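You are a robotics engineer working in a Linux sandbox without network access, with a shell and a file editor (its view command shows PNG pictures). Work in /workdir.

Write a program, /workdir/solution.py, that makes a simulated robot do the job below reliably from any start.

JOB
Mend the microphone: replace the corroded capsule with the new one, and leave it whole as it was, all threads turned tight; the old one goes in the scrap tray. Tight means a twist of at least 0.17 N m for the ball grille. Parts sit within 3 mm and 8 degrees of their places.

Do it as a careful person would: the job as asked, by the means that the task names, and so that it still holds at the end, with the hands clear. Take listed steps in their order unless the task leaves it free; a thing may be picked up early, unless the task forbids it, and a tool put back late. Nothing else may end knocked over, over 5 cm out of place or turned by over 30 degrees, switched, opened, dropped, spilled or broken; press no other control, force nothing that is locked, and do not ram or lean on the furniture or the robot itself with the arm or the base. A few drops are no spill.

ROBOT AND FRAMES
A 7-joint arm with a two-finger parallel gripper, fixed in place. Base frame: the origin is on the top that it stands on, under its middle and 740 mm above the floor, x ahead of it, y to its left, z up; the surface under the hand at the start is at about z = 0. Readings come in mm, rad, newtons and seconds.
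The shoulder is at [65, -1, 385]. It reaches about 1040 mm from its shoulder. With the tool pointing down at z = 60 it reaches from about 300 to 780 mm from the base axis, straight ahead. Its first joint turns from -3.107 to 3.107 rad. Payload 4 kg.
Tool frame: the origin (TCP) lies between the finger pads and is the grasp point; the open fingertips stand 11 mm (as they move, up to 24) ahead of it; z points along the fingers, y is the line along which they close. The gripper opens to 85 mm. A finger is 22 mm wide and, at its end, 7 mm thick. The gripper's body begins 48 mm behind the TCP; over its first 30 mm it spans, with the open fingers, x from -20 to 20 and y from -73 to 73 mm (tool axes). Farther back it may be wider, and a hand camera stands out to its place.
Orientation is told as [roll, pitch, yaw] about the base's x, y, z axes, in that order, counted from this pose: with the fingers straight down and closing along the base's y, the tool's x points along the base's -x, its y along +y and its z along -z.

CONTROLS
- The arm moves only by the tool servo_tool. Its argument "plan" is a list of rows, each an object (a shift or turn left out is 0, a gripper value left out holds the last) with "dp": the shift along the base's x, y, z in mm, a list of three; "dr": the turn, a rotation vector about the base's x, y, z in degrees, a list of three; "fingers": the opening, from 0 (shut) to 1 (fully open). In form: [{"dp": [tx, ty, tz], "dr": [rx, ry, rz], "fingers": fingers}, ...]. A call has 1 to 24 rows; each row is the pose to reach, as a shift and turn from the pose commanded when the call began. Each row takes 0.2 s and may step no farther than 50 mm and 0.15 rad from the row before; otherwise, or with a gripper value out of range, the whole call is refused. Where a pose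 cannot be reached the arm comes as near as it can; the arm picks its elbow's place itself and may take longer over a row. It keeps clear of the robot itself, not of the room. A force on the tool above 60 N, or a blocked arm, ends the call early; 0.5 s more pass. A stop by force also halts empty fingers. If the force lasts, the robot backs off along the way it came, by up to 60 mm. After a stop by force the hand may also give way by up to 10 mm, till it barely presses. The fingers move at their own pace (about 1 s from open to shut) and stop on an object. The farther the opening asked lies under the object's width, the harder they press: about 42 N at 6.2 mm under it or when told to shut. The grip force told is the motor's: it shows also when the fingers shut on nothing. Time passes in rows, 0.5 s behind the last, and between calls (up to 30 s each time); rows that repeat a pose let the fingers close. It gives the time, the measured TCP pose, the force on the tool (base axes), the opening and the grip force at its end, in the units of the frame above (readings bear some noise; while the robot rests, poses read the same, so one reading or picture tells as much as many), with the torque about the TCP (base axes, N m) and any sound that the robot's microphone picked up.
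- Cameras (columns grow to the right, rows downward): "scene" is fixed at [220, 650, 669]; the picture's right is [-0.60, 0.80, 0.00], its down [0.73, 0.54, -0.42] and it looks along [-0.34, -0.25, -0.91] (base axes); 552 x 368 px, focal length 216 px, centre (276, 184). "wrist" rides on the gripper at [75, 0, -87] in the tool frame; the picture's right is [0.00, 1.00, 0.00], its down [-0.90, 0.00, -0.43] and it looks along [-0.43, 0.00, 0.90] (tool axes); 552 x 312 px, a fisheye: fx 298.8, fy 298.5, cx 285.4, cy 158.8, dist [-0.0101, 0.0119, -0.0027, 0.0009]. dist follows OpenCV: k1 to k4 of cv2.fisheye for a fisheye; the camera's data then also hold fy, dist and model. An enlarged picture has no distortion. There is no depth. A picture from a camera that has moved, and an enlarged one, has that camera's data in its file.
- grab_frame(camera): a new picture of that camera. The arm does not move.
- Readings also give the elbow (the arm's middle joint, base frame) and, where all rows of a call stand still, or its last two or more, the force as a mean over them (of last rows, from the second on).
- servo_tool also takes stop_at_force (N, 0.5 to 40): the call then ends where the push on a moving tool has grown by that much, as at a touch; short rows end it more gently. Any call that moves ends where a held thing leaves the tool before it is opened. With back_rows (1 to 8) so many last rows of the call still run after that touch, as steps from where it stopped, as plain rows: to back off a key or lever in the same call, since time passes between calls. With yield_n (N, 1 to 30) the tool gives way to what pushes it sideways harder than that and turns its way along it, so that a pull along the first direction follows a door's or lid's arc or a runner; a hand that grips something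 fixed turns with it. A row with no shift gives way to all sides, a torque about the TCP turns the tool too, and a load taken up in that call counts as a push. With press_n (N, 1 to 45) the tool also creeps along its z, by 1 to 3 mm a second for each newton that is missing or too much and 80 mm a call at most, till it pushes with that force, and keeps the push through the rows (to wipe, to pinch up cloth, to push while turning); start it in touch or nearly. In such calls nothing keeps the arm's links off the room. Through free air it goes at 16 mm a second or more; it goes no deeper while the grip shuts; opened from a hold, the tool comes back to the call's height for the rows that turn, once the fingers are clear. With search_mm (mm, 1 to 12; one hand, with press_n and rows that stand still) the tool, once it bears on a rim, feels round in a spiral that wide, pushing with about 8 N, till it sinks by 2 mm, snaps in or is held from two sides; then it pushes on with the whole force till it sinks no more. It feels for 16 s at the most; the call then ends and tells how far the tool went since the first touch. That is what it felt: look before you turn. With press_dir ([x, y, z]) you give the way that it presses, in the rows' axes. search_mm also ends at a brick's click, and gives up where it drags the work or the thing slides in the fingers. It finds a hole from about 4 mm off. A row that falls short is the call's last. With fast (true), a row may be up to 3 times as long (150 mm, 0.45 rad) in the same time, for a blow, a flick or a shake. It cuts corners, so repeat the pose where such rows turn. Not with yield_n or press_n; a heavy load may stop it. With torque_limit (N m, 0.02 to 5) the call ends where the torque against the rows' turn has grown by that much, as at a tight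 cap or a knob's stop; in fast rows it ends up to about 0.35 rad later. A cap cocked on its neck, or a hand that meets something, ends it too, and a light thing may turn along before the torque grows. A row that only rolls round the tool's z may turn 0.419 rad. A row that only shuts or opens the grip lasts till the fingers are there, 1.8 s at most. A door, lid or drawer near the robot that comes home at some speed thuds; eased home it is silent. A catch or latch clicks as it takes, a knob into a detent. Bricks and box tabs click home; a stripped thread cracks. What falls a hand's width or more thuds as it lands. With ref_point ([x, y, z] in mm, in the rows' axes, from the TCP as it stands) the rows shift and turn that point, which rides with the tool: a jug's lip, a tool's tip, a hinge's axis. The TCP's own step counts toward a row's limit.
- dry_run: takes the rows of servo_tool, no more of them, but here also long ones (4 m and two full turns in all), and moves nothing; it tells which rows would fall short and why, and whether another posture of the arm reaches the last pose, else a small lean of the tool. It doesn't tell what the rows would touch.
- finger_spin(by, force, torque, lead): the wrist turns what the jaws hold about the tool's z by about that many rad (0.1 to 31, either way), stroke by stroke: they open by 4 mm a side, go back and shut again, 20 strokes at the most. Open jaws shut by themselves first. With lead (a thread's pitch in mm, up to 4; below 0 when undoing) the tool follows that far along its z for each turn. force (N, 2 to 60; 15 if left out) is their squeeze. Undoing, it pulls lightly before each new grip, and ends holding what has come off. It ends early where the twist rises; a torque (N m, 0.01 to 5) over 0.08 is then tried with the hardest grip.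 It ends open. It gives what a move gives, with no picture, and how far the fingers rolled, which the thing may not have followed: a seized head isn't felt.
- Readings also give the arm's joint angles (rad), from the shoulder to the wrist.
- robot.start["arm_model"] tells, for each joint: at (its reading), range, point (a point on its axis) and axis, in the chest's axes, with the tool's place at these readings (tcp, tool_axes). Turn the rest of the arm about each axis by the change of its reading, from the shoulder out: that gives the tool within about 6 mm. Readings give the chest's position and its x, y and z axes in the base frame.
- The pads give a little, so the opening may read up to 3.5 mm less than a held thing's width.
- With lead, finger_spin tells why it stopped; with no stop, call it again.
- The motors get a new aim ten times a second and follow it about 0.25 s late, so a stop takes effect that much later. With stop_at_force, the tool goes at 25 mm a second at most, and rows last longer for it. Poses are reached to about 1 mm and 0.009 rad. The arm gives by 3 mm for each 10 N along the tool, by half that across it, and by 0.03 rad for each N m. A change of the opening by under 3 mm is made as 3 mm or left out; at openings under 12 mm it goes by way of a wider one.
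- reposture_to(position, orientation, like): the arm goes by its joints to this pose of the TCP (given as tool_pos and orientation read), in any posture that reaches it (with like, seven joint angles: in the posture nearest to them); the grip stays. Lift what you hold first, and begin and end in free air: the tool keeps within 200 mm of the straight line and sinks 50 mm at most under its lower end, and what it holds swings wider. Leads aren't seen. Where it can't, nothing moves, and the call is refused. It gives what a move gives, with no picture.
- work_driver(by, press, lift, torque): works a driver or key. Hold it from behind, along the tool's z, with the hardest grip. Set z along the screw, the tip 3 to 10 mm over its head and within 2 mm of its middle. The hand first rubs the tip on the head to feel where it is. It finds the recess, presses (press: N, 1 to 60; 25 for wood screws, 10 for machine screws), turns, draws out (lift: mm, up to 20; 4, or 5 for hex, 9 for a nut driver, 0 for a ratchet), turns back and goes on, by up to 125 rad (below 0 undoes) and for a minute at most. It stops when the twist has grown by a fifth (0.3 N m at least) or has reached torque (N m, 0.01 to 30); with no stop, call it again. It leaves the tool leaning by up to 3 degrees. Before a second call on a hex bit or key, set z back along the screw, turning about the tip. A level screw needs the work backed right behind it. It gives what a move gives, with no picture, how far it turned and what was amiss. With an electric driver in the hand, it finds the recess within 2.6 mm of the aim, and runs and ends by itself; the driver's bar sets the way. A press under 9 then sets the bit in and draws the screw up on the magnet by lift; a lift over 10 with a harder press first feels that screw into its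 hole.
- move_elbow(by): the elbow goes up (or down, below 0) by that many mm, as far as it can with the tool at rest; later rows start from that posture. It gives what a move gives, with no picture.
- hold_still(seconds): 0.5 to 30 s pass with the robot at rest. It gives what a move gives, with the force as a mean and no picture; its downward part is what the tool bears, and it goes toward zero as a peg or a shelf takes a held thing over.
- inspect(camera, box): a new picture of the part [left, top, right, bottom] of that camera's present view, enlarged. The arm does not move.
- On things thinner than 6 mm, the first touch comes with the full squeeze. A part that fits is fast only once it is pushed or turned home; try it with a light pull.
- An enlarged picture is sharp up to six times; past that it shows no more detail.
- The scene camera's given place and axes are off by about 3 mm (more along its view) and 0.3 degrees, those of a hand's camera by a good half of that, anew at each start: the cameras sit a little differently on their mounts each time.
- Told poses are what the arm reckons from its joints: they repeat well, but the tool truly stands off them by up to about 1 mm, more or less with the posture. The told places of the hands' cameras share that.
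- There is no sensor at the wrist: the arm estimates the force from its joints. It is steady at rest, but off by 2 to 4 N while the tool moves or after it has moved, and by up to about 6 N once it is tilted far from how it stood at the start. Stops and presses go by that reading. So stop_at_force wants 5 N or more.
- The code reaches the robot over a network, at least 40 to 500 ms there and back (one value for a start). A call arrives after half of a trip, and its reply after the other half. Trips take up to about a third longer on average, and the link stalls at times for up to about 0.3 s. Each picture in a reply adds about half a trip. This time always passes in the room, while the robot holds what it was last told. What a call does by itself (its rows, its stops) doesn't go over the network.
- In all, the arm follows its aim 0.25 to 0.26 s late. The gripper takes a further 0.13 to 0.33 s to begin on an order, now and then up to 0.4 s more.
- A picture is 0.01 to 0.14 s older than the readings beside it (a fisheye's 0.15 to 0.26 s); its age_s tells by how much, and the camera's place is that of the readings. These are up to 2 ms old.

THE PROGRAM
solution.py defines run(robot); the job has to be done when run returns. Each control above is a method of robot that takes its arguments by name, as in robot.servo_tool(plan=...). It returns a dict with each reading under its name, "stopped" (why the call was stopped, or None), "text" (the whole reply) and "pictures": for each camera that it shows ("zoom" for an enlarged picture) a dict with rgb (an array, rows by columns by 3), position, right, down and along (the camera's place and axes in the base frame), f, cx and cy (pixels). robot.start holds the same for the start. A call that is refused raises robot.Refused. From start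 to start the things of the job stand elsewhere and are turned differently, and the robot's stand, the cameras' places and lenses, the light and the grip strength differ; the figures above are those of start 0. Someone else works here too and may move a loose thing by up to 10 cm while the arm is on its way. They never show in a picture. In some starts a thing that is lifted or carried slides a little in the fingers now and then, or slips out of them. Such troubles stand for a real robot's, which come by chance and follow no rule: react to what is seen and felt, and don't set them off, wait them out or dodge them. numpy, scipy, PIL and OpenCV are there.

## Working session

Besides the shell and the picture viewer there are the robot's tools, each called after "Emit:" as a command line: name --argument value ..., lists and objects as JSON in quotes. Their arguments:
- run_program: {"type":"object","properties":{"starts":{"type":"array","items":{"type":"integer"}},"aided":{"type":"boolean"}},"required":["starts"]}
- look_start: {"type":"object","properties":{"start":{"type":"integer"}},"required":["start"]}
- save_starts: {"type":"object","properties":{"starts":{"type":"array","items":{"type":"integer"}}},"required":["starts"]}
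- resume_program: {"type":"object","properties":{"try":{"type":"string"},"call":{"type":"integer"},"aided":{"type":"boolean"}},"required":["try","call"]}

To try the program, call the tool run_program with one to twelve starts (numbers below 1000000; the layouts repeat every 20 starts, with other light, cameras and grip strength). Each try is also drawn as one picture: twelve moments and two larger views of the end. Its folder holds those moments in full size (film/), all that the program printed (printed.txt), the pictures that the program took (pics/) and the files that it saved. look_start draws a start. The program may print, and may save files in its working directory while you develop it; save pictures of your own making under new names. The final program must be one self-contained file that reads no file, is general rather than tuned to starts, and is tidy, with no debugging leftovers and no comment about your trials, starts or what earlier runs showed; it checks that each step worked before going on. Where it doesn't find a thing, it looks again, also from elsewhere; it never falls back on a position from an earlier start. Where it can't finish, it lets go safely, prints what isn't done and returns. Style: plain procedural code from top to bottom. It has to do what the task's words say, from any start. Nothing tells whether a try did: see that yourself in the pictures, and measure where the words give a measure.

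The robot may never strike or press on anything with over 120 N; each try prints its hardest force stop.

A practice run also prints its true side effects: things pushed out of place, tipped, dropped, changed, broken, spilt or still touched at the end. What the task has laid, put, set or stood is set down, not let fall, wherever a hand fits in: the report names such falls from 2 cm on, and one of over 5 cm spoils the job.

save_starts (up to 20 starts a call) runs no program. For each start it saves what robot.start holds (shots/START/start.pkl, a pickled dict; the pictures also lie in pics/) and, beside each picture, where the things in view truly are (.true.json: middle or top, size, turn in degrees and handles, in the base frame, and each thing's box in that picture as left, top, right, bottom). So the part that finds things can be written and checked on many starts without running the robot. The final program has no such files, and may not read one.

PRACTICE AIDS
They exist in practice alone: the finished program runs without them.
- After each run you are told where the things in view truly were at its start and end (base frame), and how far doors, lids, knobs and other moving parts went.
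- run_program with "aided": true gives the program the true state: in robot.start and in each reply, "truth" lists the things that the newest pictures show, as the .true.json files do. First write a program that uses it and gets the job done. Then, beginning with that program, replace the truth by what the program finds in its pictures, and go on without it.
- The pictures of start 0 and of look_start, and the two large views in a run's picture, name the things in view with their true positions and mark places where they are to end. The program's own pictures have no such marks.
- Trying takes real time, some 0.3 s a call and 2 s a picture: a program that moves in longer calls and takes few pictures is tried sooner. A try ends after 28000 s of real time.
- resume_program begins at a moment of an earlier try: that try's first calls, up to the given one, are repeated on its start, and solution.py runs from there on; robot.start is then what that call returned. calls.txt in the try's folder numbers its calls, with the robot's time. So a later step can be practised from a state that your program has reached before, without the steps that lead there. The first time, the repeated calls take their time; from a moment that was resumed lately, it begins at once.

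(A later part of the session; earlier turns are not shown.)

```bash
cd /workdir; cat p3.py
```

```text
# ---------------------------------------------------------------- the arm

def act(job, control, **arguments):
    job.reading = getattr(job.robot, control)(**arguments)
    job.heard += str(job.reading.get("heard", ""))
    return job.reading


def tcp(job):
    return np.array(job.reading["tool_pos"], float)


def tool_axes(job):
    return Rotation.from_euler("xyz", job.reading["orientation"]).as_matrix() @ TOOL_DOWN


def attitude(heading, lean=0.0):
    return Rotation.from_euler("yz", [-lean, heading - 180.0], degrees=True).as_matrix() @ TOOL_DOWN


def split(axes):
    """An attitude as a heading and the rotation vector that then leans it."""
    turn = np.cross(-UP, axes[:, 2])
    turn *= np.radians(tilt_of(-axes[:, 2])) / (np.linalg.norm(turn) + 1e-12)
    return heading_of(Rotation.from_rotvec(-turn).apply(axes[:, 0])), turn


def bearing(p):
    return heading_of(p - SHOULDER)


def reach_of(p):
    return float(np.linalg.norm(flat(p - SHOULDER)))


def stretch(p, axes):
    return float(np.linalg.norm(p - axes[:, 2] * WRIST_BACK - SHOULDER))


def tip_length(opening):
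    return 24.3 - 13.3 * (opening / 85.0) ** 2.4


def way(job, start, end, axes, step):
    """Poses along a line, turning from the present attitude the way round that the wrist allows."""
    (h0, lean0), (h1, lean1) = split(tool_axes(job)), split(axes)
    joint = np.degrees(job.reading["joint angles"][6])
    wound = joint + wrap(h0 - bearing(start) - joint)
    turn = wrap(h1 - h0)
    if abs(turn) > 10:
        turn = wrap(h1 - bearing(end)) - wound + wrap(bearing(end) - bearing(start))
    angle = np.radians(abs(turn)) + np.linalg.norm(lean1 - lean0)
    count = int(np.ceil(max(np.linalg.norm(end - start) / step, angle / 0.14, 1)))
    return [(start + (end - start) * t,
             Rotation.from_rotvec(lean0 + (lean1 - lean0) * t).as_matrix() @ attitude(h0 + turn * t))
            for t in np.arange(1, count + 1) / count]


def follow(job, poses, **options):
    """Runs through the poses and returns why it stopped, if it did."""
    origin, axes = tcp(job), tool_axes(job)
    poses = poses + poses[-1:]
    for first in range(0, len(poses), 24):
        batch = poses[first:first + 24]
        plan = [{"dp": (p - origin).tolist(),
                 "dr": Rotation.from_matrix(a @ axes.T).as_rotvec(degrees=True).tolist()} for p, a in batch]
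        if act(job, "servo_tool", plan=plan, **options)["stopped"]:
            return job.reading["stopped"]
        origin, axes = batch[-1]
    return None


def move(job, target, axes=None, step=35.0):
    """Goes straight through free air and makes sure of arriving, with whatever is held."""
    axes = tool_axes(job) if axes is None else axes
    for _ in range(4):
        stopped = follow(job, way(job, tcp(job), target, axes, step))
        if job.held and stopped:
            check_held(job)
        if stopped and "left the tool" not in stopped:
            raise Setback("the arm was stopped: " + stopped)
        askew = Rotation.from_matrix(tool_axes(job) @ axes.T).magnitude()
        if not stopped and np.linalg.norm(tcp(job) - target) < 2.5 and askew < 0.03:
            return
    raise Setback("the arm cannot get there")


def line_up(job, target, axes):
    """Moves, then takes out what the joints' friction leaves of the error."""
    move(job, target, axes, 15.0)
    for _ in range(3):
        error = flat(target - tcp(job))
        if np.linalg.norm(error) < 0.35:
            break
        nudge(job, 0.7 * error)


def nudge(job, shift, turn=(0.0, 0.0, 0.0)):
    """Shifts the aim, whatever the tool bears on."""
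    return act(job, "servo_tool", plan=[{"dp": list(map(float, shift)), "dr": list(map(float, turn))}] * 2)


def feel(job, target, force=6.0, enough=3.0, tries=2):
    """Goes toward the target till a touch and returns the way left. The force reading wanders,
    so an early stop counts only when it comes again."""
    axes = tool_axes(job)
    for _ in range(tries):
        stopped = follow(job, way(job, tcp(job), target, axes, 4.5), stop_at_force=force)
        left = float(np.linalg.norm(tcp(job) - target))
        if not stopped or left < enough or "left the tool" in stopped:
            break
    return left


def fingers(job, opening):
    return act(job, "servo_tool", plan=[{"fingers": float(np.clip(opening / 85.0, 0, 1))}])["gripper_width"]


def let_go(job):
    fingers(job, job.reading["gripper_width"] + 16)
    job.held = None


def raise_elbow(job):
    """The elbow drifts aside as the wrist turns; one posture keeps the arm's own error the same."""
    if abs(job.reading["joint angles"][2]) > 0.3:
        act(job, "move_elbow", by=300)


# ---------------------------------------------------------------- the hand camera

def placed(job, picture):
    """A hand camera picture, with the camera's place corrected by the calibration."""
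    axes = tool_axes(job)
    turn = axes @ Rotation.from_rotvec(job.camera_error[3:]).as_matrix() @ axes.T
    picture = dict(picture, position=picture["position"] + axes @ job.camera_error[:3])
    for key in ("right", "down", "along"):
        picture[key] = turn @ unit(picture[key])
    return picture


def snapshot(job):
    return prepare(placed(job, job.robot.grab_frame(camera="wrist")["pictures"]["wrist"]))


def close_up(job, point, radius):
    """An enlarged picture of what lies within the radius of a point."""
    lens, inward = job.lens, tool_axes(job).T @ (point - tcp(job))
    half = radius * lens["f"] / np.linalg.norm(inward - lens["position"])
    size = np.array(lens["rgb"].shape[1::-1])
    pixel = np.clip(project(lens, inward), 20, size - 20)
    box = [int(v) for v in (*np.maximum(pixel - half, 0), *np.minimum(pixel + half, size))]
    return prepare(placed(job, job.robot.inspect(camera="wrist", box=box)["pictures"]["zoom"]))


def see_seated(job, name, reach=4.0, picture=None, slack=(3, 3, 0.05, 0.05, 0.05, 0.05)):
    """The part as it sits on the microphone, or None."""
    middle = job.mic + UP * SEATS[name]
    picture = picture or close_up(job, middle, corners(name).max() + reach + 8)
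    guesses = [(grid_around(middle, level(0), level(90), reach, 2.0), UP)]
    return recognise(name, picture, guesses, np.eye(3), slack)


def see_resting(job, name, near):
    """The part as it rests on the table near a place, whichever way up, or None."""
    picture = close_up(job, near, corners(name).max() + 24)
    guesses = [(grid_around(flat(near) + UP * rest_height(name, axis), level(0), level(90), 18.0, 3.0), axis)
               for axis in resting_axes(name, 15.0 if name != "grille" else 30.0)]
    seen = recognise(name, picture, guesses, np.eye(3), (4, 4, 1.5, 6, 6, 10), keep=8)
    if seen is None:
        return None
    tilt, side = tilt_of(seen.axis), heading_of(seen.axis)
    steady = min((0.0, GRIPS[name].lying, 180.0), key=lambda t: abs(t - tilt))
    if abs(steady - tilt) < 8:
        axis = axis_at(side, steady)
        ray = seen.middle - picture["position"]
        middle = seen.middle + ray * (rest_height(name, axis) - seen.middle[2]) / ray[2]
        seen.middle, seen.axis, _ = fit_edges(name, picture, middle, axis, np.eye(3), (3, 3, 0.05, 0.05, 0.05, 5))
    return seen


def held_pose(job):
    axes = tool_axes(job)
    return tcp(job) + axes @ job.held.middle, axes @ job.held.axis


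def see_held(job):
    """The held part's middle and axis in the tool's axes, and the picture; it may have slid."""
    name, axes = job.held.name, tool_axes(job)
    middle, axis = held_pose(job)
    picture = close_up(job, middle, corners(name).max() + 14)
    middles = grid_around(middle, axes[:, 0], axes[:, 2], 12.0, 2.0)
    guesses = [(middles, Rotation.from_rotvec(axes[:, 1] * np.radians(a)).apply(axis))
               for a in (0, -8, 8, -16, 16, -25, 25, -35, 35)]
    seen = recognise(name, picture, guesses, axes, (4, 2, 4, 1, 6, 1), keep=3)
    if seen is None:
        return None
    return axes.T @ (seen.middle - tcp(job)), axes.T @ seen.axis


def check_held(job):
    """Follows a part that has slid in the fingers; gives up one that has slipped out."""
    held = job.held
    seen = see_held(job) if job.reading["gripper_width"] > GRIPS[held.name].width - 5 else None
    if seen is None:
        job.held = None
        job.places.pop(held.name, None)
        raise Setback(f"the {held.name} slipped out of the fingers")
    if held.first_seen is None:
        held.first_seen = (seen[0] - held.middle, seen[1] - held.axis)
    middle, axis = seen[0] - held.first_seen[0], unit(seen[1] - held.first_seen[1])
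    ray = unit(middle - job.lens["position"])
    slide = middle - held.middle
    if np.linalg.norm(np.cross(slide, ray)) > 0.3 or abs(slide @ ray) > 1.5 or axis @ held.axis < 0.999:
        held.middle, held.axis = middle, axis


# ---------------------------------------------------------------- the table

def cell_of(job, points):
    cells = np.rint((points[..., :2] - job.map_middle[:2] + MAP_REACH) / CELL).astype(int)
    return tuple(np.moveaxis(np.clip(cells, 0, int(2 * MAP_REACH / CELL)), -1, 0))


def map_table(job, pictures):
    """Notes which cells show bare mat from any side, and where the tray stands."""
    job.pictures, job.map_middle, job.bare = pictures, job.mic.copy(), False
    for picture in pictures:
        tint, inside, job.cells = top_view(picture, job.mic, MAP_REACH, 0.0)
        job.bare = job.bare | ndimage.binary_opening(inside & (likeness(tint, "mat") > 0.6), iterations=2)
    job.bare = ~ndimage.binary_opening(~job.bare)
    trays = [tray for tray in (spot_tray(picture, job.mic) for picture in pictures) if tray]
    job.tray = trays[0] if trays else None


def relief(job, without=None):
    """How high things may stand over each cell, a margin included; 0 over bare mat."""
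    def around(point):
        return np.linalg.norm(job.cells[..., :2] - point[:2], axis=-1)

    taken = ~job.bare
    for point in job.vacated + ([job.places[without].middle] if without in job.places else []):
        taken &= (around(point) > 30) | (around(job.mic) < 45)
    heights = taken * np.minimum(12 + 2.2 * CELL * ndimage.distance_transform_edt(taken), 275.0)
    from_mic = around(job.mic)
    heights[taken & (from_mic < 70)] = 10
    heights[taken & (from_mic < 45)] = 45
    heights[from_mic < 21] = SEATS["socket"]
    if job.on_top:
        heights[from_mic < corners(job.on_top)[:, 0].max()] = SEATS[job.on_top] + corners(job.on_top)[-1, 1]
    if job.tray:
        tray = np.zeros(heights.shape, np.uint8)
        cv2.fillConvexPoly(tray, np.stack(cell_of(job, job.tray.box)[::-1], 1).astype(np.int32), 1)
        heights[ndimage.binary_dilation(tray, iterations=3) & (heights > 24) & (from_mic > 45)] = 24
        heights[tray > 0] = 0 if without == "tray" else 24
    for name, place in job.places.items():
        if name != without:
            size = np.linalg.norm(corners(name), axis=1).max()
            heights[around(place.middle) < size] = place.middle[2] + rest_height(name, -place.axis)
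    return ndimage.maximum_filter(heights, size=5)


def hull(job, opening):
    """Points all over the hand and the wrist, and over what is held, in the tool's axes."""
    half, knuckle = opening / 2, 58 + 0.18 * opening
    boxes = [((-11, 11), (half, half + 8), (-15, tip_length(opening))),
             ((-13, 13), (half, half + 17), (-20, 3)),
             ((-15, 15), (half, 40 + 0.38 * opening), (-48, -20)),
             ((-20, 20), (0, knuckle), (-90, -48)),
             ((-78, 40), (0, 22), (-105, -58)),
             ((-40, 40), (0, 40), (-150, -72)),
             ((40, 98), (0, 18), (-112, -84)),
             ((40, 92), (0, 48), (-178, -142)),
             ((-48, 48), (0, 48), (-345, -150))]
    points = []
    for box in boxes:
        ticks = [np.linspace(low, high, int((high - low) / 11) + 2) for low, high in box]
        points.append(np.stack(np.meshgrid(*ticks), -1).reshape(-1, 3))
    points += [p * [1, -1, 1] for p in points]
    if job.held:
        angles = np.linspace(0, 2 * np.pi, 16, endpoint=False)
        body = np.concatenate([ring(r, h, angles) for r, h in corners(job.held.name)])
        points.append(job.held.middle + body @ axes_around(job.held.axis))
    return np.concatenate(points)


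def headroom(job, heights, points, p, axes):
    """How far the hand in this pose stays above the things under it."""
    world = p + points @ axes.T
    under = heights[cell_of(job, world)]
    return float(np.min(np.where(under > 0, world[:, 2] - under, 99.0)))


def travel(job, target, axes):
    """Goes up as far as the things on the way ask, across, and down to the target."""
    start = tcp(job)
    heights, points = relief(job), hull(job, job.reading["gripper_width"])
    top = max(start[2], target[2])
    while top < SURVEY_HEIGHT:
        poses = way(job, flat(start) + UP * top, flat(target) + UP * top, axes, 10.0)
        lowest = min(top + (points @ a[2]).min() for _, a in poses)
        if lowest > 10 and all(headroom(job, heights, points, p, a) > 15 for p, a in poses):
            break
        top += 10.0
    if top > start[2] + 1:
        move(job, flat(start) + UP * top, step=25.0)
    move(job, flat(target) + UP * top, axes)
    if top > target[2] + 1:
        move(job, target, axes, 25.0)


def look_round(job, over):
    """Pictures of the table, taken from above a place toward four sides."""
    over = flat(SHOULDER) + level(bearing(over)) * np.clip(reach_of(over), 380, 650)
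    if tcp(job)[2] < SURVEY_HEIGHT - 40:
        rise(job)
    side = 1 if job.reading["joint angles"][6] > 0 else -1
    for turn in (135, 45, -45, -135):
        move(job, over + UP * SURVEY_HEIGHT, attitude(bearing(over) + side * turn))
        yield snapshot(job)


def rise(job):
    """Takes the hand up out of everything's way."""
    heading, axes = split(tool_axes(job))[0], tool_axes(job)
    p = tcp(job)
    move(job, flat(p) + UP * max(p[2], 230.0 if stretch(flat(p) + UP * 230, axes) < WRIST_REACH else 130.0), step=25.0)
    over = flat(SHOULDER) + level(bearing(p)) * np.clip(reach_of(p), 380, 650)
    move(job, over + UP * SURVEY_HEIGHT, attitude(heading))


def survey(job, further=()):
    pictures = [picture for over in (job.mic, *further) for picture in look_round(job, over)]
    job.vacated = []
    map_table(job, pictures)


def candidates(job, name):
    """Poses at which the last survey's pictures look like the part, the best first."""
    heights = relief(job, without=name)
    edge_near = ndimage.distance_transform_edt(~job.bare) * CELL
    likely = ~job.bare & (edge_near > 4) & (edge_near < 50) & (np.linalg.norm(job.cells - job.mic, axis=-1) > 28)
    for other, place in job.places.items():
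        if other != name:
            likely &= np.linalg.norm(job.cells - flat(place.middle), axis=-1) > 25
    likely[1::2], likely[:, 1::2] = False, False
    spots = job.cells[likely]
    main = {"new capsule": "blue", "old capsule": "rust", "filter": "foam", "grille": "mesh"}[name]
    size = corners(name)[:, 0].max()
    tinted, seen_by = 0.0, 0.0
    for picture in job.pictures:
        tint, inside = sample(picture["tint"], project(picture, spots + UP * 1.3 * size))
        tinted, seen_by = tinted + inside * likeness(tint, main), seen_by + inside
    spots = spots[tinted > 0.2 * seen_by]
    found = []
    tiles = np.floor(spots[:, :2] / 60).astype(int)
    for tile in np.unique(tiles, axis=0):
        near = spots[np.all(tiles == tile, axis=1)]
        views = sorted(job.pictures, key=lambda p: -colour_match(name, p, near + UP * size, UP).max())[:2]
        if colour_match(name, views[0], near + UP * size, UP).max() < 0.3:
            continue
        for axis in resting_axes(name, 30.0 if name != "grille" else 90.0):
            middles = near + UP * rest_height(name, axis)
            score = np.mean([colour_match(name, picture, middles, axis) for picture in views], axis=0)
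            found.append(SimpleNamespace(middle=middles[score.argmax()], axis=axis, score=score.max()))
    best = []
    for place in sorted(found, key=lambda f: -f.score):
        taken = [b.middle for b in best] + job.false_leads
        if place.score > 0.55 and all(np.linalg.norm(flat(place.middle - p)) > 25 for p in taken):
            best.append(place)
    return best


def whereabouts(job, name):
    """Where the part is thought to rest; if that is not known, it is looked for."""
    if name not in job.places:
        wider = [job.mic + 260 * level(bearing(job.mic) + a) for a in (90, 180, 270, 0)]
        for further in ((), wider):
            survey(job, further)
            found = candidates(job, name)
            if found:
                job.places[name] = found[0]
                break
        else:
            raise Unfinished(f"the {name} is nowhere to be seen")
    return job.places[name]
```

```bash
cd /workdir; cat p4.py p9.py
```

```text
# ---------------------------------------------------------------- picking up and setting down

def grip_point(name, middle, axis, axes):
    """The TCP's place for gripping the part, far enough back that the fingertips miss the table."""
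    grip = GRIPS[name]
    point = middle + axis * grip.point * (abs(axis @ axes[:, 1]) < 0.7)
    ahead = tip_length(grip.width) + (11 * abs(axes[2, 0]) + 2.5 - point[2]) / -axes[2, 2]
    return point - axes[:, 2] * max(grip.ahead, ahead)


def open_for(name, axis, axes):
    end_on = abs(axis @ axes[:, 1]) > 0.7
    return (np.ptp(corners(name)[:, 1]) if end_on else GRIPS[name].width) + 18


def awkwardness(job, heights, points, p, heading, lean):
    """A cost for holding the hand so, infinite where it would touch something or not reach."""
    axes, wound = attitude(heading, lean), abs(wrap(heading - bearing(p)))
    extent = stretch(p, axes)
    if wound > (150 if abs(lean) < 10 else 100) or not 330 < extent < WRIST_REACH:
        return np.inf
    room = headroom(job, heights, points, p, axes)
    if room < 0:
        return np.inf
    return max(0, 30 - room) / 10 + wound / 100 + max(0, abs(extent - 570) - 90) / 40


def choose_grip(job, name, place, aim):
    """The heading and lean with which to take a resting part, or None. The aim is 'straight'
    (from right above), 'turn' (so that it can be set down more upright) or 'any'."""
    tilt, side = tilt_of(place.axis), heading_of(place.axis)
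    on_end = tilt < 8 or tilt > 172
    half_turn = min(tilt, 90.0) / 2
    if on_end:
        leans = {"straight": [0], "turn": [45, -45], "any": [0, 20, -20, 40, -40]}[aim]
        options = [(bearing(place.middle) + h, lean) for h in range(-150, 151, 15) for lean in leans]
    elif aim == "turn":
        options = [(side, half_turn), (side + 180, -half_turn)]
    else:
        turns = (0, 180) if name == "grille" else (0, 180, 90, 270)
        options = [(side + h, lean) for h in turns for lean in (0, 20, -20, 40, -40)]
    heights, hulls, best = relief(job, without=name), {}, (np.inf, None)
    for heading, lean in options:
        axes = attitude(heading, lean)
        opening = open_for(name, place.axis, axes)
        points = hulls.setdefault(opening, hull(job, opening))
        cost = awkwardness(job, heights, points, grip_point(name, place.middle, place.axis, axes), heading, lean)
        cost += abs(lean) / 20 + (lean > 0) + (opening > GRIPS[name].width + 19)
        best = min(best, (cost, (heading, lean)), key=lambda entry: entry[0])
    return best[1]


def close_on(job, name, middle, axis, width):
    """Shuts the fingers on the part and notes how it sits in them."""
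    grip = GRIPS[name]
    if not -5 < fingers(job, grip.hold and grip.hold + width - grip.width) - width < 3:
        let_go(job)
        raise Setback(f"the fingers missed the {name}")
    axes = tool_axes(job)
    job.held = SimpleNamespace(name=name, middle=axes.T @ (middle - tcp(job)) * [1, 0, 1],
                               axis=axes.T @ axis, first_seen=None)


def pick_up(job, name, upright):
    """Finds the part and takes it. With upright, the grip is one from right above if it stands
    on its foot and else one that can turn it; returns whether it is the former."""
    for _ in range(8):
        place = whereabouts(job, name)
        stands = tilt_of(place.axis) < 8
        wanted = choose_grip(job, name, place, "straight" if stands else "turn") if upright else None
        heading, lean = wanted or choose_grip(job, name, place, "any") or (None, None)
        if heading is None:
            job.false_leads.append(job.places.pop(name).middle)
            continue
        axes = attitude(heading, lean)
        opening = open_for(name, place.axis, axes)
        fingers(job, opening)
        travel(job, grip_point(name, place.middle, place.axis, axes) - axes[:, 2] * (30 + opening / 2), axes)
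        seen = see_resting(job, name, place.middle)
        if seen is None:
            job.false_leads.append(job.places.pop(name).middle)
            continue
        job.places[name] = seen
        if np.linalg.norm(seen.middle - place.middle) > 8 or seen.axis @ place.axis < np.cos(np.radians(7)):
            continue
        if 8 < tilt_of(seen.axis) < 172:
            axes = attitude(heading + wrap(heading_of(seen.axis) - heading_of(place.axis)), lean)
        target = grip_point(name, seen.middle, seen.axis, axes)
        line_up(job, target - axes[:, 2] * (15 + opening / 2), axes)
        if feel(job, target, 7.0) > 3:
            move(job, tcp(job) - axes[:, 2] * 40)
            del job.places[name]
            continue
        close_on(job, name, seen.middle, seen.axis, opening - 18)
        check_held(job)
        job.vacated.append(job.places.pop(name).middle)
        job.false_leads = []
        move(job, tcp(job) + UP * 25, step=10.0)
        return bool(wanted) and stands
    raise Setback(f"the {name} could not be taken")


def resting_lean(job):
    """The lean that brings the held part to the most upright way of resting within easy reach."""
    axis = job.held.axis
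    if abs(axis[1]) > 0.7:
        return 0.0
    in_hand, lying = np.degrees(np.arctan2(axis[0], -axis[2])), GRIPS[job.held.name].lying
    leans = [wrap(tilt - in_hand) for tilt in (0.0, lying, -lying, 180.0)]
    return next((lean for lean in leans if abs(lean) < 53), min(leans, key=abs))


def touchdown(job, spot, axes, floor=0.0):
    """The TCP's place at which the held part rests on this spot."""
    return flat(spot) + UP * (floor + rest_height(job.held.name, axes @ job.held.axis)) - axes @ job.held.middle


def choose_spot(job, lean):
    """A roomy bare spot near the microphone for the held part, and the heading to take there."""
    name, heights = job.held.name, relief(job)
    room = ndimage.distance_transform_edt(heights == 0) * CELL
    spots, room = job.cells[::6, ::6].reshape(-1, 3), room[::6, ::6].ravel()
    reach = np.linalg.norm(flat(SHOULDER)[:2] - spots[:, :2], axis=1)
    costs = (np.linalg.norm(spots - job.mic, axis=1) + 0.3 * np.linalg.norm(spots - flat(tcp(job)), axis=1)
             + 4 * np.maximum(0, 85 - room) + 2 * np.maximum(0, abs(reach - 560) - 60))
    costs[(room < 45) | (reach < 400) | (reach > 690)] = np.inf
    points, best = hull(job, job.reading["gripper_width"] + 18), (np.inf, None)
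    for index in np.argsort(costs)[:min(120, np.isfinite(costs).sum())]:
        if costs[index] > best[0]:
            break
        spot = spots[index]
        for heading in bearing(spot) + np.arange(-135, 136, 15):
            axes = attitude(heading, lean)
            cost = awkwardness(job, heights, points, touchdown(job, spot, axes), heading, lean)
            axis = axes @ job.held.axis
            if 30 < tilt_of(axis) < 150:
                side = heading_of(axis)
                cost += min(awkwardness(job, heights, points, spot + UP * 30, h, l)
                            for h, l in ((side, 45), (side + 180, -45)))
            best = min(best, (costs[index] + 25 * cost, (spot, heading)), key=lambda entry: entry[0])
    if best[1] is None:
        raise Unfinished(f"there is no room on the table for the {name}")
    return best[1]


def is_bare(job, spot):
    """Whether the hand camera shows mat at the spot, beside the held part and the fingers."""
    picture = snapshot(job)
    points = grid_around(flat(spot), level(0), level(90), 36.0, 4.0)
    rays = unit(points - picture["position"]) @ tool_axes(job)
    tint, inside = sample(picture["tint"], project(picture, points))
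    shown = inside & (rays[:, 0] / rays[:, 2] > -0.42)
    return np.sum(shown & (likeness(tint, "mat") < 0.2)) < 12


def set_down(job):
    """Sets the held part on a free spot of the table, as upright as this grip allows."""
    name = job.held.name
    for _ in range(4):
        lean = resting_lean(job)
        spot, heading = choose_spot(job, lean)
        axes = attitude(heading, lean)
        travel(job, touchdown(job, spot, axes) + UP * 30 - axes[:, 2] * 50, axes)
        if not is_bare(job, spot):
            survey(job)
            continue
        move(job, touchdown(job, spot, axes) + UP * 16, axes, 20.0)
        check_held(job)
        axes = attitude(heading, resting_lean(job))
        target = touchdown(job, spot, axes)
        move(job, target + UP * 10, axes)
        if feel(job, target - UP * (1.0 if name == "filter" else 3.0), 5.0, 6.0) > 9:
            move(job, tcp(job) + UP * 30)
            survey(job)
            continue
        middle, axis = held_pose(job)
        job.places[name] = SimpleNamespace(middle=middle, axis=UP if tilt_of(axis) < 15 else axis)
        let_go(job)
        move(job, tcp(job) + UP * 45, step=15.0)
        return
    raise Unfinished(f"the {name} could not be set down")


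def pick_upright(job, name):
    """Ends holding the part from right above, after standing it on its foot if need be."""
    for _ in range(6):
        if pick_up(job, name, upright=True):
            return
        set_down(job)
    raise Setback(f"the {name} could not be stood upright")


# ---------------------------------------------------------------- work at the microphone

def work_attitude(job, lean=0.0):
    return attitude(bearing(job.mic), lean)


def sight_grille(job, picture, reach):
    """One sighting of the grille for the calibration: where the camera was and where it saw it."""
    seen = see_seated(job, "grille", reach, picture, (3, 3, 2, 0.05, 0.05, 0.05))
    if seen:
        job.sightings.append((picture["position"], tool_axes(job), seen.middle - picture["position"]))
    return seen


def calibrate(job):
    """Solves for the microphone's axis and the hand camera's mounting error from the sightings."""
    def misses(x):
        grille, turn = np.array([x[0], x[1], SEATS["grille"]]), Rotation.from_rotvec(x[5:])
        rows = [x[2:5] / 1.8, x[5:] / np.radians(0.2)]
        for eye, axes, sight in job.sightings:
            sight = axes @ turn.apply(axes.T @ sight)
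            miss = eye + axes @ x[2:5] + sight - grille
            rows += [np.cross(miss, unit(sight)) / (0.0015 * np.linalg.norm(sight)),
                     [miss @ unit(sight) / (1e-4 * sight @ sight)]]
        return np.concatenate(rows)

    x = least_squares(misses, np.concatenate([job.mic[:2], np.zeros(6)]), loss="soft_l1", f_scale=2.0,
                      x_scale=[1] * 5 + [0.005] * 3).x
    job.mic, job.camera_error = flat(x), x[2:]


def holder_leads(job):
    """Places where the holder may be: from the first pictures, then from a sweep of the table."""
    def ranked(pictures):
        found = [lead for picture in pictures for lead in spot_holders(prepare(dict(picture)))]
        return [middle for _, middle in sorted(found, key=lambda lead: -lead[0])[:3]]

    first = bearing(tcp(job))
    yield from ranked(job.robot.start["pictures"].values())
    for turn in (0, 35, -35, -70, -105):
        yield from ranked(list(look_round(job, SHOULDER + 560 * level(first + turn))))


def find_microphone(job):
    """Finds the microphone, calibrates the hand camera on its grille and maps the table."""
    for job.mic in holder_leads(job):
        job.sightings = []
        if reach_of(job.mic) > 720:
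            continue
        side = 1 if job.reading["joint angles"][6] > 0 else -1
        move(job, job.mic + UP * SURVEY_HEIGHT, attitude(bearing(job.mic) + side * 135))
        seen = sight_grille(job, close_up(job, job.mic + UP * SEATS["grille"], 85), 50.0)
        if seen:
            job.mic = flat(seen.middle)
            break
    else:
        raise Unfinished("the microphone is nowhere to be seen")
    views = []
    for picture in look_round(job, job.mic):
        sight_grille(job, picture, 6.0)
        views.append((picture, tool_axes(job)))
    for turn, back in ((-135, 0), (-45, 55), (45, 0), (135, 55)):
        heading = bearing(job.mic) + side * turn
        move(job, job.mic + UP * 205 - level(heading) * back, attitude(heading))
        sight_grille(job, close_up(job, job.mic + UP * SEATS["grille"], 38), 6.0)
    if len(job.sightings) < 6:
        raise Unfinished("the grille cannot be made out")
    calibrate(job)
    map_table(job, [picture for picture, _ in views])
    found = candidates(job, "new capsule")
    if found:
        job.places["new capsule"] = found[0]


def hover(job, height, lean=0.0):
    travel(job, job.mic + UP * height, work_attitude(job, lean))
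    raise_elbow(job)


def grip_seated(job, name):
    """Takes hold of a part that sits on the microphone."""
    grip, middle, axes = GRIPS[name], job.mic + UP * SEATS[name], work_attitude(job)
    fingers(job, grip.width + 22)
    hover(job, SEATS[name] + 65)
    seen = see_seated(job, name)
    if seen is None:
        raise Setback(f"the {name} is not on the microphone")
    job.mic = flat(seen.middle)
    target = job.mic + UP * (SEATS[name] + grip.point + grip.ahead)
    line_up(job, target + UP * 30, axes)
    if feel(job, target, 7.0) > 3:
        raise Setback(f"the fingers do not get round the {name}")
    close_on(job, name, seen.middle, UP, grip.width)


def unscrew(job):
    """Turns the gripped grille off its thread and lifts it clear."""
    job.held = None
    for _ in range(5):
        if "come off" in (act(job, "finger_spin", by=-31, force=40, lead=-THREAD_PITCH)["stopped"] or ""):
            break
    else:
        raise Unfinished("the grille does not come off its thread")
    job.held = SimpleNamespace(name="grille", middle=np.array([0, 0, 4.0]), axis=-UP, first_seen=(0, 0))
    lift_off(job, "filter")


def lift_off(job, uncovered):
    """Lifts the gripped part straight off the microphone."""
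    job.on_top = uncovered
    clear = SEATS[uncovered or "socket"] + corners(uncovered or "socket")[-1, 1] + 12
    bottom = held_pose(job)[0][2] + corners(job.held.name)[0, 1]
    move(job, tcp(job) + UP * (clear - bottom), step=8.0)
    check_held(job)


def thrust(job, distance):
    """Shifts the aim up or down. Under load the arm also gives along its length, so the aim
    moves that way too, which keeps the force upright."""
    return nudge(job, (UP + 0.3 * level(bearing(job.mic))) * distance)


def pull_capsule(job):
    """Pulls the gripped capsule out of its socket."""
    start = tcp(job)[2]
    for _ in range(10):
        if thrust(job, 2.5)["stopped"] or tcp(job)[2] > start + 4:
            break
    line_up(job, job.mic + UP * (start + 9), tool_axes(job))
    lift_off(job, None)
    if np.linalg.norm(held_pose(job)[0] - job.mic - UP * SEATS["old capsule"]) < 10:
        raise Setback("the old capsule is stuck")


def put_in_tray(job):
    """Sets the held capsule down in the scrap tray, leaning the hand where the tray is far."""
    for _ in range(5):
        if job.tray is None:
            survey(job)
            continue
        tray = job.tray
        heights, points = relief(job, without="tray"), hull(job, job.reading["gripper_width"] + 16)
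        options = []
        for heading in bearing(tray.middle) + np.arange(-135, 136, 15):
            for lean in (0, -15, -30, -45, 15, 30):
                p = touchdown(job, tray.middle, attitude(heading, lean), 4.0)
                options.append((awkwardness(job, heights, points, p, heading, lean) + abs(lean) / 20, heading, lean))
        cost, heading, lean = min(options)
        if np.isinf(cost):
            raise Unfinished("the hand cannot get into the scrap tray")
        axes = attitude(heading, lean)
        travel(job, touchdown(job, tray.middle, axes, 4.0) - axes[:, 2] * 150, axes)
        job.tray = spot_tray(snapshot(job), tray.middle)
        if job.tray is None or np.linalg.norm(job.tray.middle - tray.middle) > 12:
            job.tray = None
            continue
        move(job, touchdown(job, job.tray.middle, axes, 4.0) + UP * 30, axes, 25.0)
        check_held(job)
        if feel(job, touchdown(job, job.tray.middle, axes, 0.0), 5.0, 7.0) > 12:
            move(job, tcp(job) + UP * 40)
            job.tray = None
            continue
        let_go(job)
        move(job, tcp(job) + UP * 35, step=15.0)
        move(job, tcp(job) - axes[:, 2] * 115)
        return
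    raise Unfinished("the scrap tray cannot be found")


def is_in_tray(job):
    """Whether the hand camera shows the old capsule inside the tray's walls."""
    picture = close_up(job, job.tray.middle + UP * 12, 75)
    guesses = [(grid_around(job.tray.middle + UP * (4 + rest_height("old capsule", axis)),
                            level(0), level(90), 45.0, 3.0), axis) for axis in resting_axes("old capsule", 30.0)]
    best = max((colour_match("old capsule", picture, middles, axis).max() for middles, axis in guesses))
    return best > 0.6


def bring_over(job, under, rim):
    """Brings the held part's foot onto the microphone's axis, just over the height of the rim
    that it has to pass. The part under it is sighted first, from the same posture."""
    name = job.held.name
    foot = corners(name)[0, 1]

    def pose(height):
        axes = work_attitude(job, resting_lean(job))
        return job.mic + UP * (height - foot) - axes @ job.held.middle, axes

    travel(job, *pose(rim + (80 if name == "grille" else 55)))
    raise_elbow(job)
    seen = see_seated(job, under)
    if seen is None:
        raise Setback(f"the {under} is not to be seen on the microphone")
    job.mic = flat(seen.middle)
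    check_held(job)
    move(job, *pose(rim + 12), step=20.0)
    check_held(job)
    if abs(resting_lean(job)) > 12:
        raise Setback(f"the {name} has turned in the fingers")
    line_up(job, *pose(rim + 4))


def sink(job, depth, force, tries=2):
    """Lowers the held part till a touch, at most to this depth under its seat, and returns
    how far over its seat it then is."""
    seat = SEATS[job.held.name]
    feel(job, tcp(job) + UP * (seat - depth - held_pose(job)[0][2]), force, depth + 4.5, tries)
    check_held(job)
    return held_pose(job)[0][2] - seat


def seat_held(job, under, rim):
    """Lowers the held part onto its seat, lifting it and aiming anew where it catches on the rim."""
    name = job.held.name
    for _ in range(3):
        bring_over(job, under, rim)
        if name == "filter":
            over = sink(job, 0.5, 5.0, tries=1)
            fitted = over < 11 and tilt_of(held_pose(job)[1]) < 10
        else:
            over = sink(job, 2.0, 7.0)
            if over > 5.5:
                act(job, "servo_tool", plan=[{}] * 3, press_n=10, search_mm=3)
                over = sink(job, 2.0, 7.0)
            fitted = over < 5.5
        if fitted:
            job.on_top = name
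            return
        move(job, tcp(job) + UP * 30, step=10.0)
    raise Setback(f"the {name} does not go onto its seat")


def press_capsule(job):
    """Pushes the capsule home with the shut fingertips, till it snaps in."""
    top = SEATS["new capsule"] + corners("new capsule")[-1, 1] + tip_length(0)
    move(job, job.mic + UP * (top + 12), work_attitude(job), 10.0)
    fingers(job, 0)
    for _ in range(2):
        if "snap" in job.heard:
            break
        line_up(job, job.mic + UP * (top + 8), work_attitude(job))
        feel(job, job.mic + UP * (top - 3), 6.0, 6.0)
        rest, pushed = job.reading["force"][2], 0.0
        while "snap" not in job.heard and job.reading["force"][2] - rest < 48 and pushed < 45:
            pushed += 2.5
            if thrust(job, -2.5)["stopped"]:
                break
        thrust(job, pushed)
        move(job, job.mic + UP * (top + 12), step=10.0)
    return "snap" in job.heard


def is_seated(job, name):
    """Whether the hand camera shows the part upright and at its height on the microphone."""
    fingers(job, GRIPS[name].width + 22)
    hover(job, SEATS[name] + 62)
    seen = see_seated(job, name, slack=(0.1, 0.1, 4, 5, 5, 0.05))
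    return seen is not None and abs(seen.middle[2] - SEATS[name]) < 2.2 and tilt_of(seen.axis) < 5


def twist_held(job):
    """The twist with which the gripped grille resists being turned further, and how far it gave."""
    fingers(job, 0)
    rest, start = job.reading["wrist_torque"][2], split(tool_axes(job))[0]
    twist = 0.0
    for _ in range(20):
        twist = nudge(job, (0, 0, 0), (0, 0, -0.5))["wrist_torque"][2] - rest
        if twist > TIGHTEN_TO:
            break
    gave = wrap(start - split(tool_axes(job))[0])
    fingers(job, GRIPS["grille"].width + 22)
    return twist, gave


def screw_on(job):
    """Turns the grille down its thread and tightens it; returns the twist measured at the end."""
    job.held = None
    for _ in range(6):
        reply = act(job, "finger_spin", by=31, force=20, torque=TIGHTEN_TO, lead=THREAD_PITCH)
        if reply["stopped"]:
            twist, _ = twist_held(job)
            if twist > TIGHTEN_TO:
                return twist
    return 0.0


# ---------------------------------------------------------------- the job's steps

def remove_grille(job):
    if job.on_top == "grille":
        grip_seated(job, "grille")
        unscrew(job)
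        set_down(job)


def remove_filter(job):
    if job.on_top == "filter":
        grip_seated(job, "filter")
        lift_off(job, "old capsule")
        set_down(job)


def scrap_old_capsule(job):
    if job.on_top == "old capsule":
        grip_seated(job, "old capsule")
        pull_capsule(job)
    else:
        pick_up(job, "old capsule", upright=False)
    put_in_tray(job)
    if not is_in_tray(job):
        raise Setback("the old capsule is not in the tray")


def fit_new_capsule(job):
    if job.on_top is None:
        pick_upright(job, "new capsule")
        job.heard = ""
        seat_held(job, "socket", SEATS["socket"])
        let_go(job)
    if not press_capsule(job) or not is_seated(job, "new capsule"):
        raise Setback("the new capsule has not snapped in")


def fit_filter(job):
    if job.on_top == "new capsule":
        pick_upright(job, "filter")
        seat_held(job, "new capsule", SEATS["new capsule"] + corners("new capsule")[-1, 1])
        let_go(job)
    if not is_seated(job, "filter"):
        raise Setback("the filter does not sit right")


def fit_grille(job):
    if job.on_top == "filter":
        pick_upright(job, "grille")
        seat_held(job, "filter", SEATS["filter"] + corners("filter")[-1, 1])
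    twist = screw_on(job)
    if twist < TIGHTEN_TO or not is_seated(job, "grille"):
        raise Setback("the grille is not screwed home")
    print(f"The grille holds a twist of {twist:.2f} N m.")


def regroup(job):
    """After a setback: sets down what is still held, or else opens the hand and lifts it."""
    if job.held:
        move(job, tcp(job) + UP * 30, step=10.0)
        set_down(job)
    else:
        fingers(job, job.reading["gripper_width"] + 20)
    rise(job)


def run(robot):
    job = SimpleNamespace(robot=robot, reading=robot.start, heard="", held=None, on_top="grille", places={},
                          vacated=[], false_leads=[], tray=None, camera_error=np.zeros(6))
    axes, picture = tool_axes(job), robot.start["pictures"]["wrist"]
    job.lens = dict(picture, position=axes.T @ (picture["position"] - tcp(job)),
                    **{key: axes.T @ picture[key] for key in ("right", "down", "along")})
    steps = [("find the microphone", find_microphone), ("unscrew the grille", remove_grille),
             ("take off the pop filter", remove_filter), ("put the old capsule in the tray", scrap_old_capsule),
             ("fit the new capsule", fit_new_capsule), ("put the pop filter back", fit_filter),
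             ("screw the grille tight", fit_grille)]
    try:
        while steps:
            for attempt in range(6):
                try:
                    if attempt:
                        regroup(job)
                    steps[0][1](job)
                    break
                except Setback as setback:
                    print(f"Setback: {setback}.")
            else:
                raise Unfinished("all attempts failed")
            steps.pop(0)
        print("The microphone is mended.")
    except (Unfinished, robot.Refused) as reason:
        print(f"Stopped: {reason}. Not done: {', '.join(what for what, _ in steps)}.")
    try:
        regroup(job)
    except (Setback, Unfinished, robot.Refused) as reason:
        print(f"The hand could not withdraw: {reason}.")


# ---------------------------------------------------------------- development wrapper
import pickle as _pk, time as _tm
np.set_printoptions(precision=2,suppress=True,linewidth=200)
_D=dict(truth={},log=[],job=None)
_N={'grille':'ball grille','filter':'pop filter','old capsule':'corroded capsule','new capsule':'new capsule'}
class _Rob:
    def __init__(s,r): s.r=r; s.start=r.start; s.Refused=r.Refused; s.n=0
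    def __getattr__(s,k):
        def f(**kw):
            s.n+=1
            try: r=getattr(s.r,k)(**kw)
            except s.r.Refused as e: print('   REFUSED',k,e); raise
            if k in('inspect','grab_frame'): _D['truth']={t['name']:t for t in r.get('truth',[]) if 'centre' in t}
            st=r.get('stopped')
            if (st and 'as much as was asked' not in st) or r.get('heard') or k=='finger_spin' or 'search_mm' in kw:
                print('   #%d t%.0f'%(s.n,r['clock']),k,(st or '')[:90],'|',r.get('heard',''),r.get('fingers rolled',''),r['tool_pos'],r['force'],r['gripper_width'])
            return r
        return f
def _w(name,post=None,pre=False):
    f=globals()[name]
    def g(*a,**k):
        job=_D['job']=a[0] if isinstance(a[0],SimpleNamespace) else _D['job']
        if pre: print('#%d t%.0f %s'%(job.robot.n,job.reading['clock'],name),[x for x in a[1:] if isinstance(x,str)],'q',np.array(job.reading['joint angles']))
        r=f(*a,**k)
        if post: post(r,*a,**k)
        return r
    globals()[name]=g
def _rec(r,name,picture,guesses,frame,slack,keep=6):
    t=_D['truth'].get(_N.get(name)); job=_D['job']
    _D['log'].append(dict(name=name,pic={k:v for k,v in picture.items() if k!='tint'},guesses=[(g.astype('f4'),a) for g,a in guesses],frame=frame,slack=slack,keep=keep,res=r,truth=t,n=job.robot.n,tcp=tcp(job),axes=tool_axes(job),held=bool(job.held),w=job.reading['gripper_width']))
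    print('   see#%d'%job.robot.n,name,'HELD' if job.held else '',None if r is None else '%s tilt %.1f sh %.2f col %.2f'%(r.middle,tilt_of(r.axis),r.share,r.colour),'| true',t and (t['centre'],t['tilt']))
_w('recognise',_rec)
for _n in 'find_microphone remove_grille remove_filter scrap_old_capsule fit_new_capsule fit_filter fit_grille regroup survey pick_up set_down put_in_tray bring_over press_capsule screw_on'.split(): _w(_n,pre=True)
_w('calibrate',lambda r,job:print('   calib',job.mic,job.camera_error[:3],np.degrees(job.camera_error[3:])))
_w('candidates',lambda r,job,n:print('   cand',n,[(c.middle.round().tolist(),round(heading_of(c.axis)),round(tilt_of(c.axis)),round(float(c.score),2)) for c in r[:3]]))
_w('choose_grip',lambda r,job,n,p,aim:print('   grip',n,aim,r and (round(r[0]),round(r[1])),'bearing',round(bearing(p.middle))))
_w('choose_spot',lambda r,job,l:print('   spot',r[0].round(),round(r[1]),round(l)))
_w('sink',lambda r,job,*a,**k:print('   sink over %.1f'%r,tcp(job),job.reading['force']))
_w('twist_held',lambda r,job:print('   twist',np.array(r)))
_w('is_in_tray',lambda r,job:print('   in tray',r,job.tray.middle))
_w('is_bare',lambda r,job,s:r or print('   not bare',s))
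def _mp(r,job,pics):
    _D['log'].append(dict(name='map',pics=[{k:v for k,v in p.items() if k!='tint'} for p in pics],mic=job.mic,truth=_D['truth'],n=job.robot.n)); print('   tray',job.tray and job.tray.middle)
_w('map_table',_mp)
_run=run
def run(robot):
    try: _run(_Rob(robot))
    finally: _pk.dump(_D['log'],open('log.pkl','wb')); print('cpu',round(_tm.process_time()))
```

Emit:
run_program --starts '[0]' --aided true

```text
start 0: the program ran to its end; ended at 351 s after 159 calls; force stops 0; side effects: mic capsule old is still touched; picture: runs/016_start0/film.png
truly, at the start (base frame, mm): new capsule middle [223.0, 393.0, 12.0], turned -44.0 degrees; ball grille middle [100.0, 570.0, 145.0], turned -90.0 degrees; scrap tray top [191.0, 823.0, 4.0], turned -87.0 degrees
truly, at the end (base frame, mm): pop filter middle [-25.0, 535.0, 12.0], turned -76.0 degrees; ball grille middle [232.0, 601.0, 27.0], turned 82.0 degrees; corroded capsule middle [198.0, 485.0, 20.0], turned -95.0 degrees; scrap tray top [191.0, 828.0, 4.0], turned -87.0 degrees; leaflet middle [427.0, 701.0, 133.0], turned -94.0 degrees; scrap tray middle [191.0, 828.0, 11.0], turned -87.0 degrees
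-1.2] 51.1
   see#32 grille HELD [100.19 571.02 191.77] tilt 27.0 sh 0.89 col 0.73 | true ([100.0, 570.0, 192.0], 2)
#32 t158 set_down [] q [ 1.06  1.02 -0.95  1.3   0.82  1.22  2.79]
   spot [230. 594.   0.] 74 -27
   see#39 grille HELD [230.33 594.76  42.17] tilt 15.7 sh 0.87 col 0.81 | true ([230.0, 596.0, 43.0], 29)
#43 t177 remove_filter [] q [ 1.24  0.98 -0.08  1.44  0.12  0.54 -0.09]
   see#47 filter  [100.45 569.37 143.  ] tilt 0.0 sh 1.00 col 0.99 | true ([100.0, 570.0, 143.0], 0)
   see#54 filter HELD [100.33 568.29 171.47] tilt 4.4 sh 1.00 col 0.75 | true ([100.0, 571.0, 174.0], 1)
#54 t190 set_down [] q [ 1.41  0.84 -0.16  1.32  0.15  1.   -0.1 ]
   spot [-25. 534.   0.] 99 0
   see#60 filter HELD [-25.67 533.89  27.11] tilt 1.3 sh 1.00 col 0.81 | true ([-26.0, 535.0, 28.0], 1)
#64 t202 scrap_old_capsule [] q [ 1.61  0.94 -0.18  1.63  0.3   0.5  -0.25]
   see#68 old capsule  [100.12 568.91 130.5 ] tilt 0.0 sh 0.91 col 0.84 | true ([100.0, 570.0, 131.0], 0)
   #78 t221 servo_tool  | pop  [100.5, 570.9, 159.7] [-0.3, 1.6, 1.8] 23.4
   see#84 old capsule HELD [ 99.76 563.23 139.98] tilt 14.8 sh 0.81 col 0.76 | true ([100.0, 569.0, 152.0], 10)
#84 t227 put_in_tray [] q [ 1.38  0.86 -0.21  1.34  0.2   0.96 -0.14]
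   see#90 old capsule HELD [190.29 820.43  50.46] tilt 16.7 sh 0.88 col 0.59 | true ([190.0, 823.0, 53.0], 20)
#93 t239 survey [] q [ 1.35  1.27 -0.16  0.85  0.25  0.51 -0.13]
   tray [191.66 820.41   0.  ]
   see#108 old capsule HELD [190.22 826.43  40.31] tilt 19.1 sh 0.95 col 0.56 | true ([190.0, 828.0, 42.0], 20)
#111 t272 survey [] q [ 1.24  1.32 -0.35  0.76  0.24  0.59  0.26]
   tray [185.12 822.66   0.  ]
   see#126 old capsule HELD [194.53 830.78  36.08] tilt 33.6 sh 0.95 col 0.57 | true ([194.0, 832.0, 38.0], 34)
Stopped: the scrap tray cannot be found. Not done: put the old capsule in the tray, fit the new capsule, put the pop filter back, screw the grille tight.
#129 t304 regroup [] q [ 1.65  1.3   0.16  0.96  0.92  0.45 -1.52]
#130 t306 set_down [] q [ 1.64  1.24  0.14  0.98  0.91  0.47 -1.48]
   spot [-25. 639.   0.] 98 3
   see#136 old capsule HELD [-25.27 631.57  21.52] tilt 15.1 sh 0.95 col 0.73 | true ([-26.0, 633.0, 23.0], 15)
#140 t318 survey [] q [ 1.52  1.25 -0.52  0.9   0.54  1.16 -0.25]
   tray [191.16 823.42   0.  ]
   spot [200. 489.   0.] 74 3
   see#155 old capsule HELD [199.25 482.8   22.54] tilt 13.9 sh 0.93 col 0.73 | true ([199.0, 485.0, 24.0], 14)
The hand could not withdraw: the arm cannot get there.
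cpu 15
```

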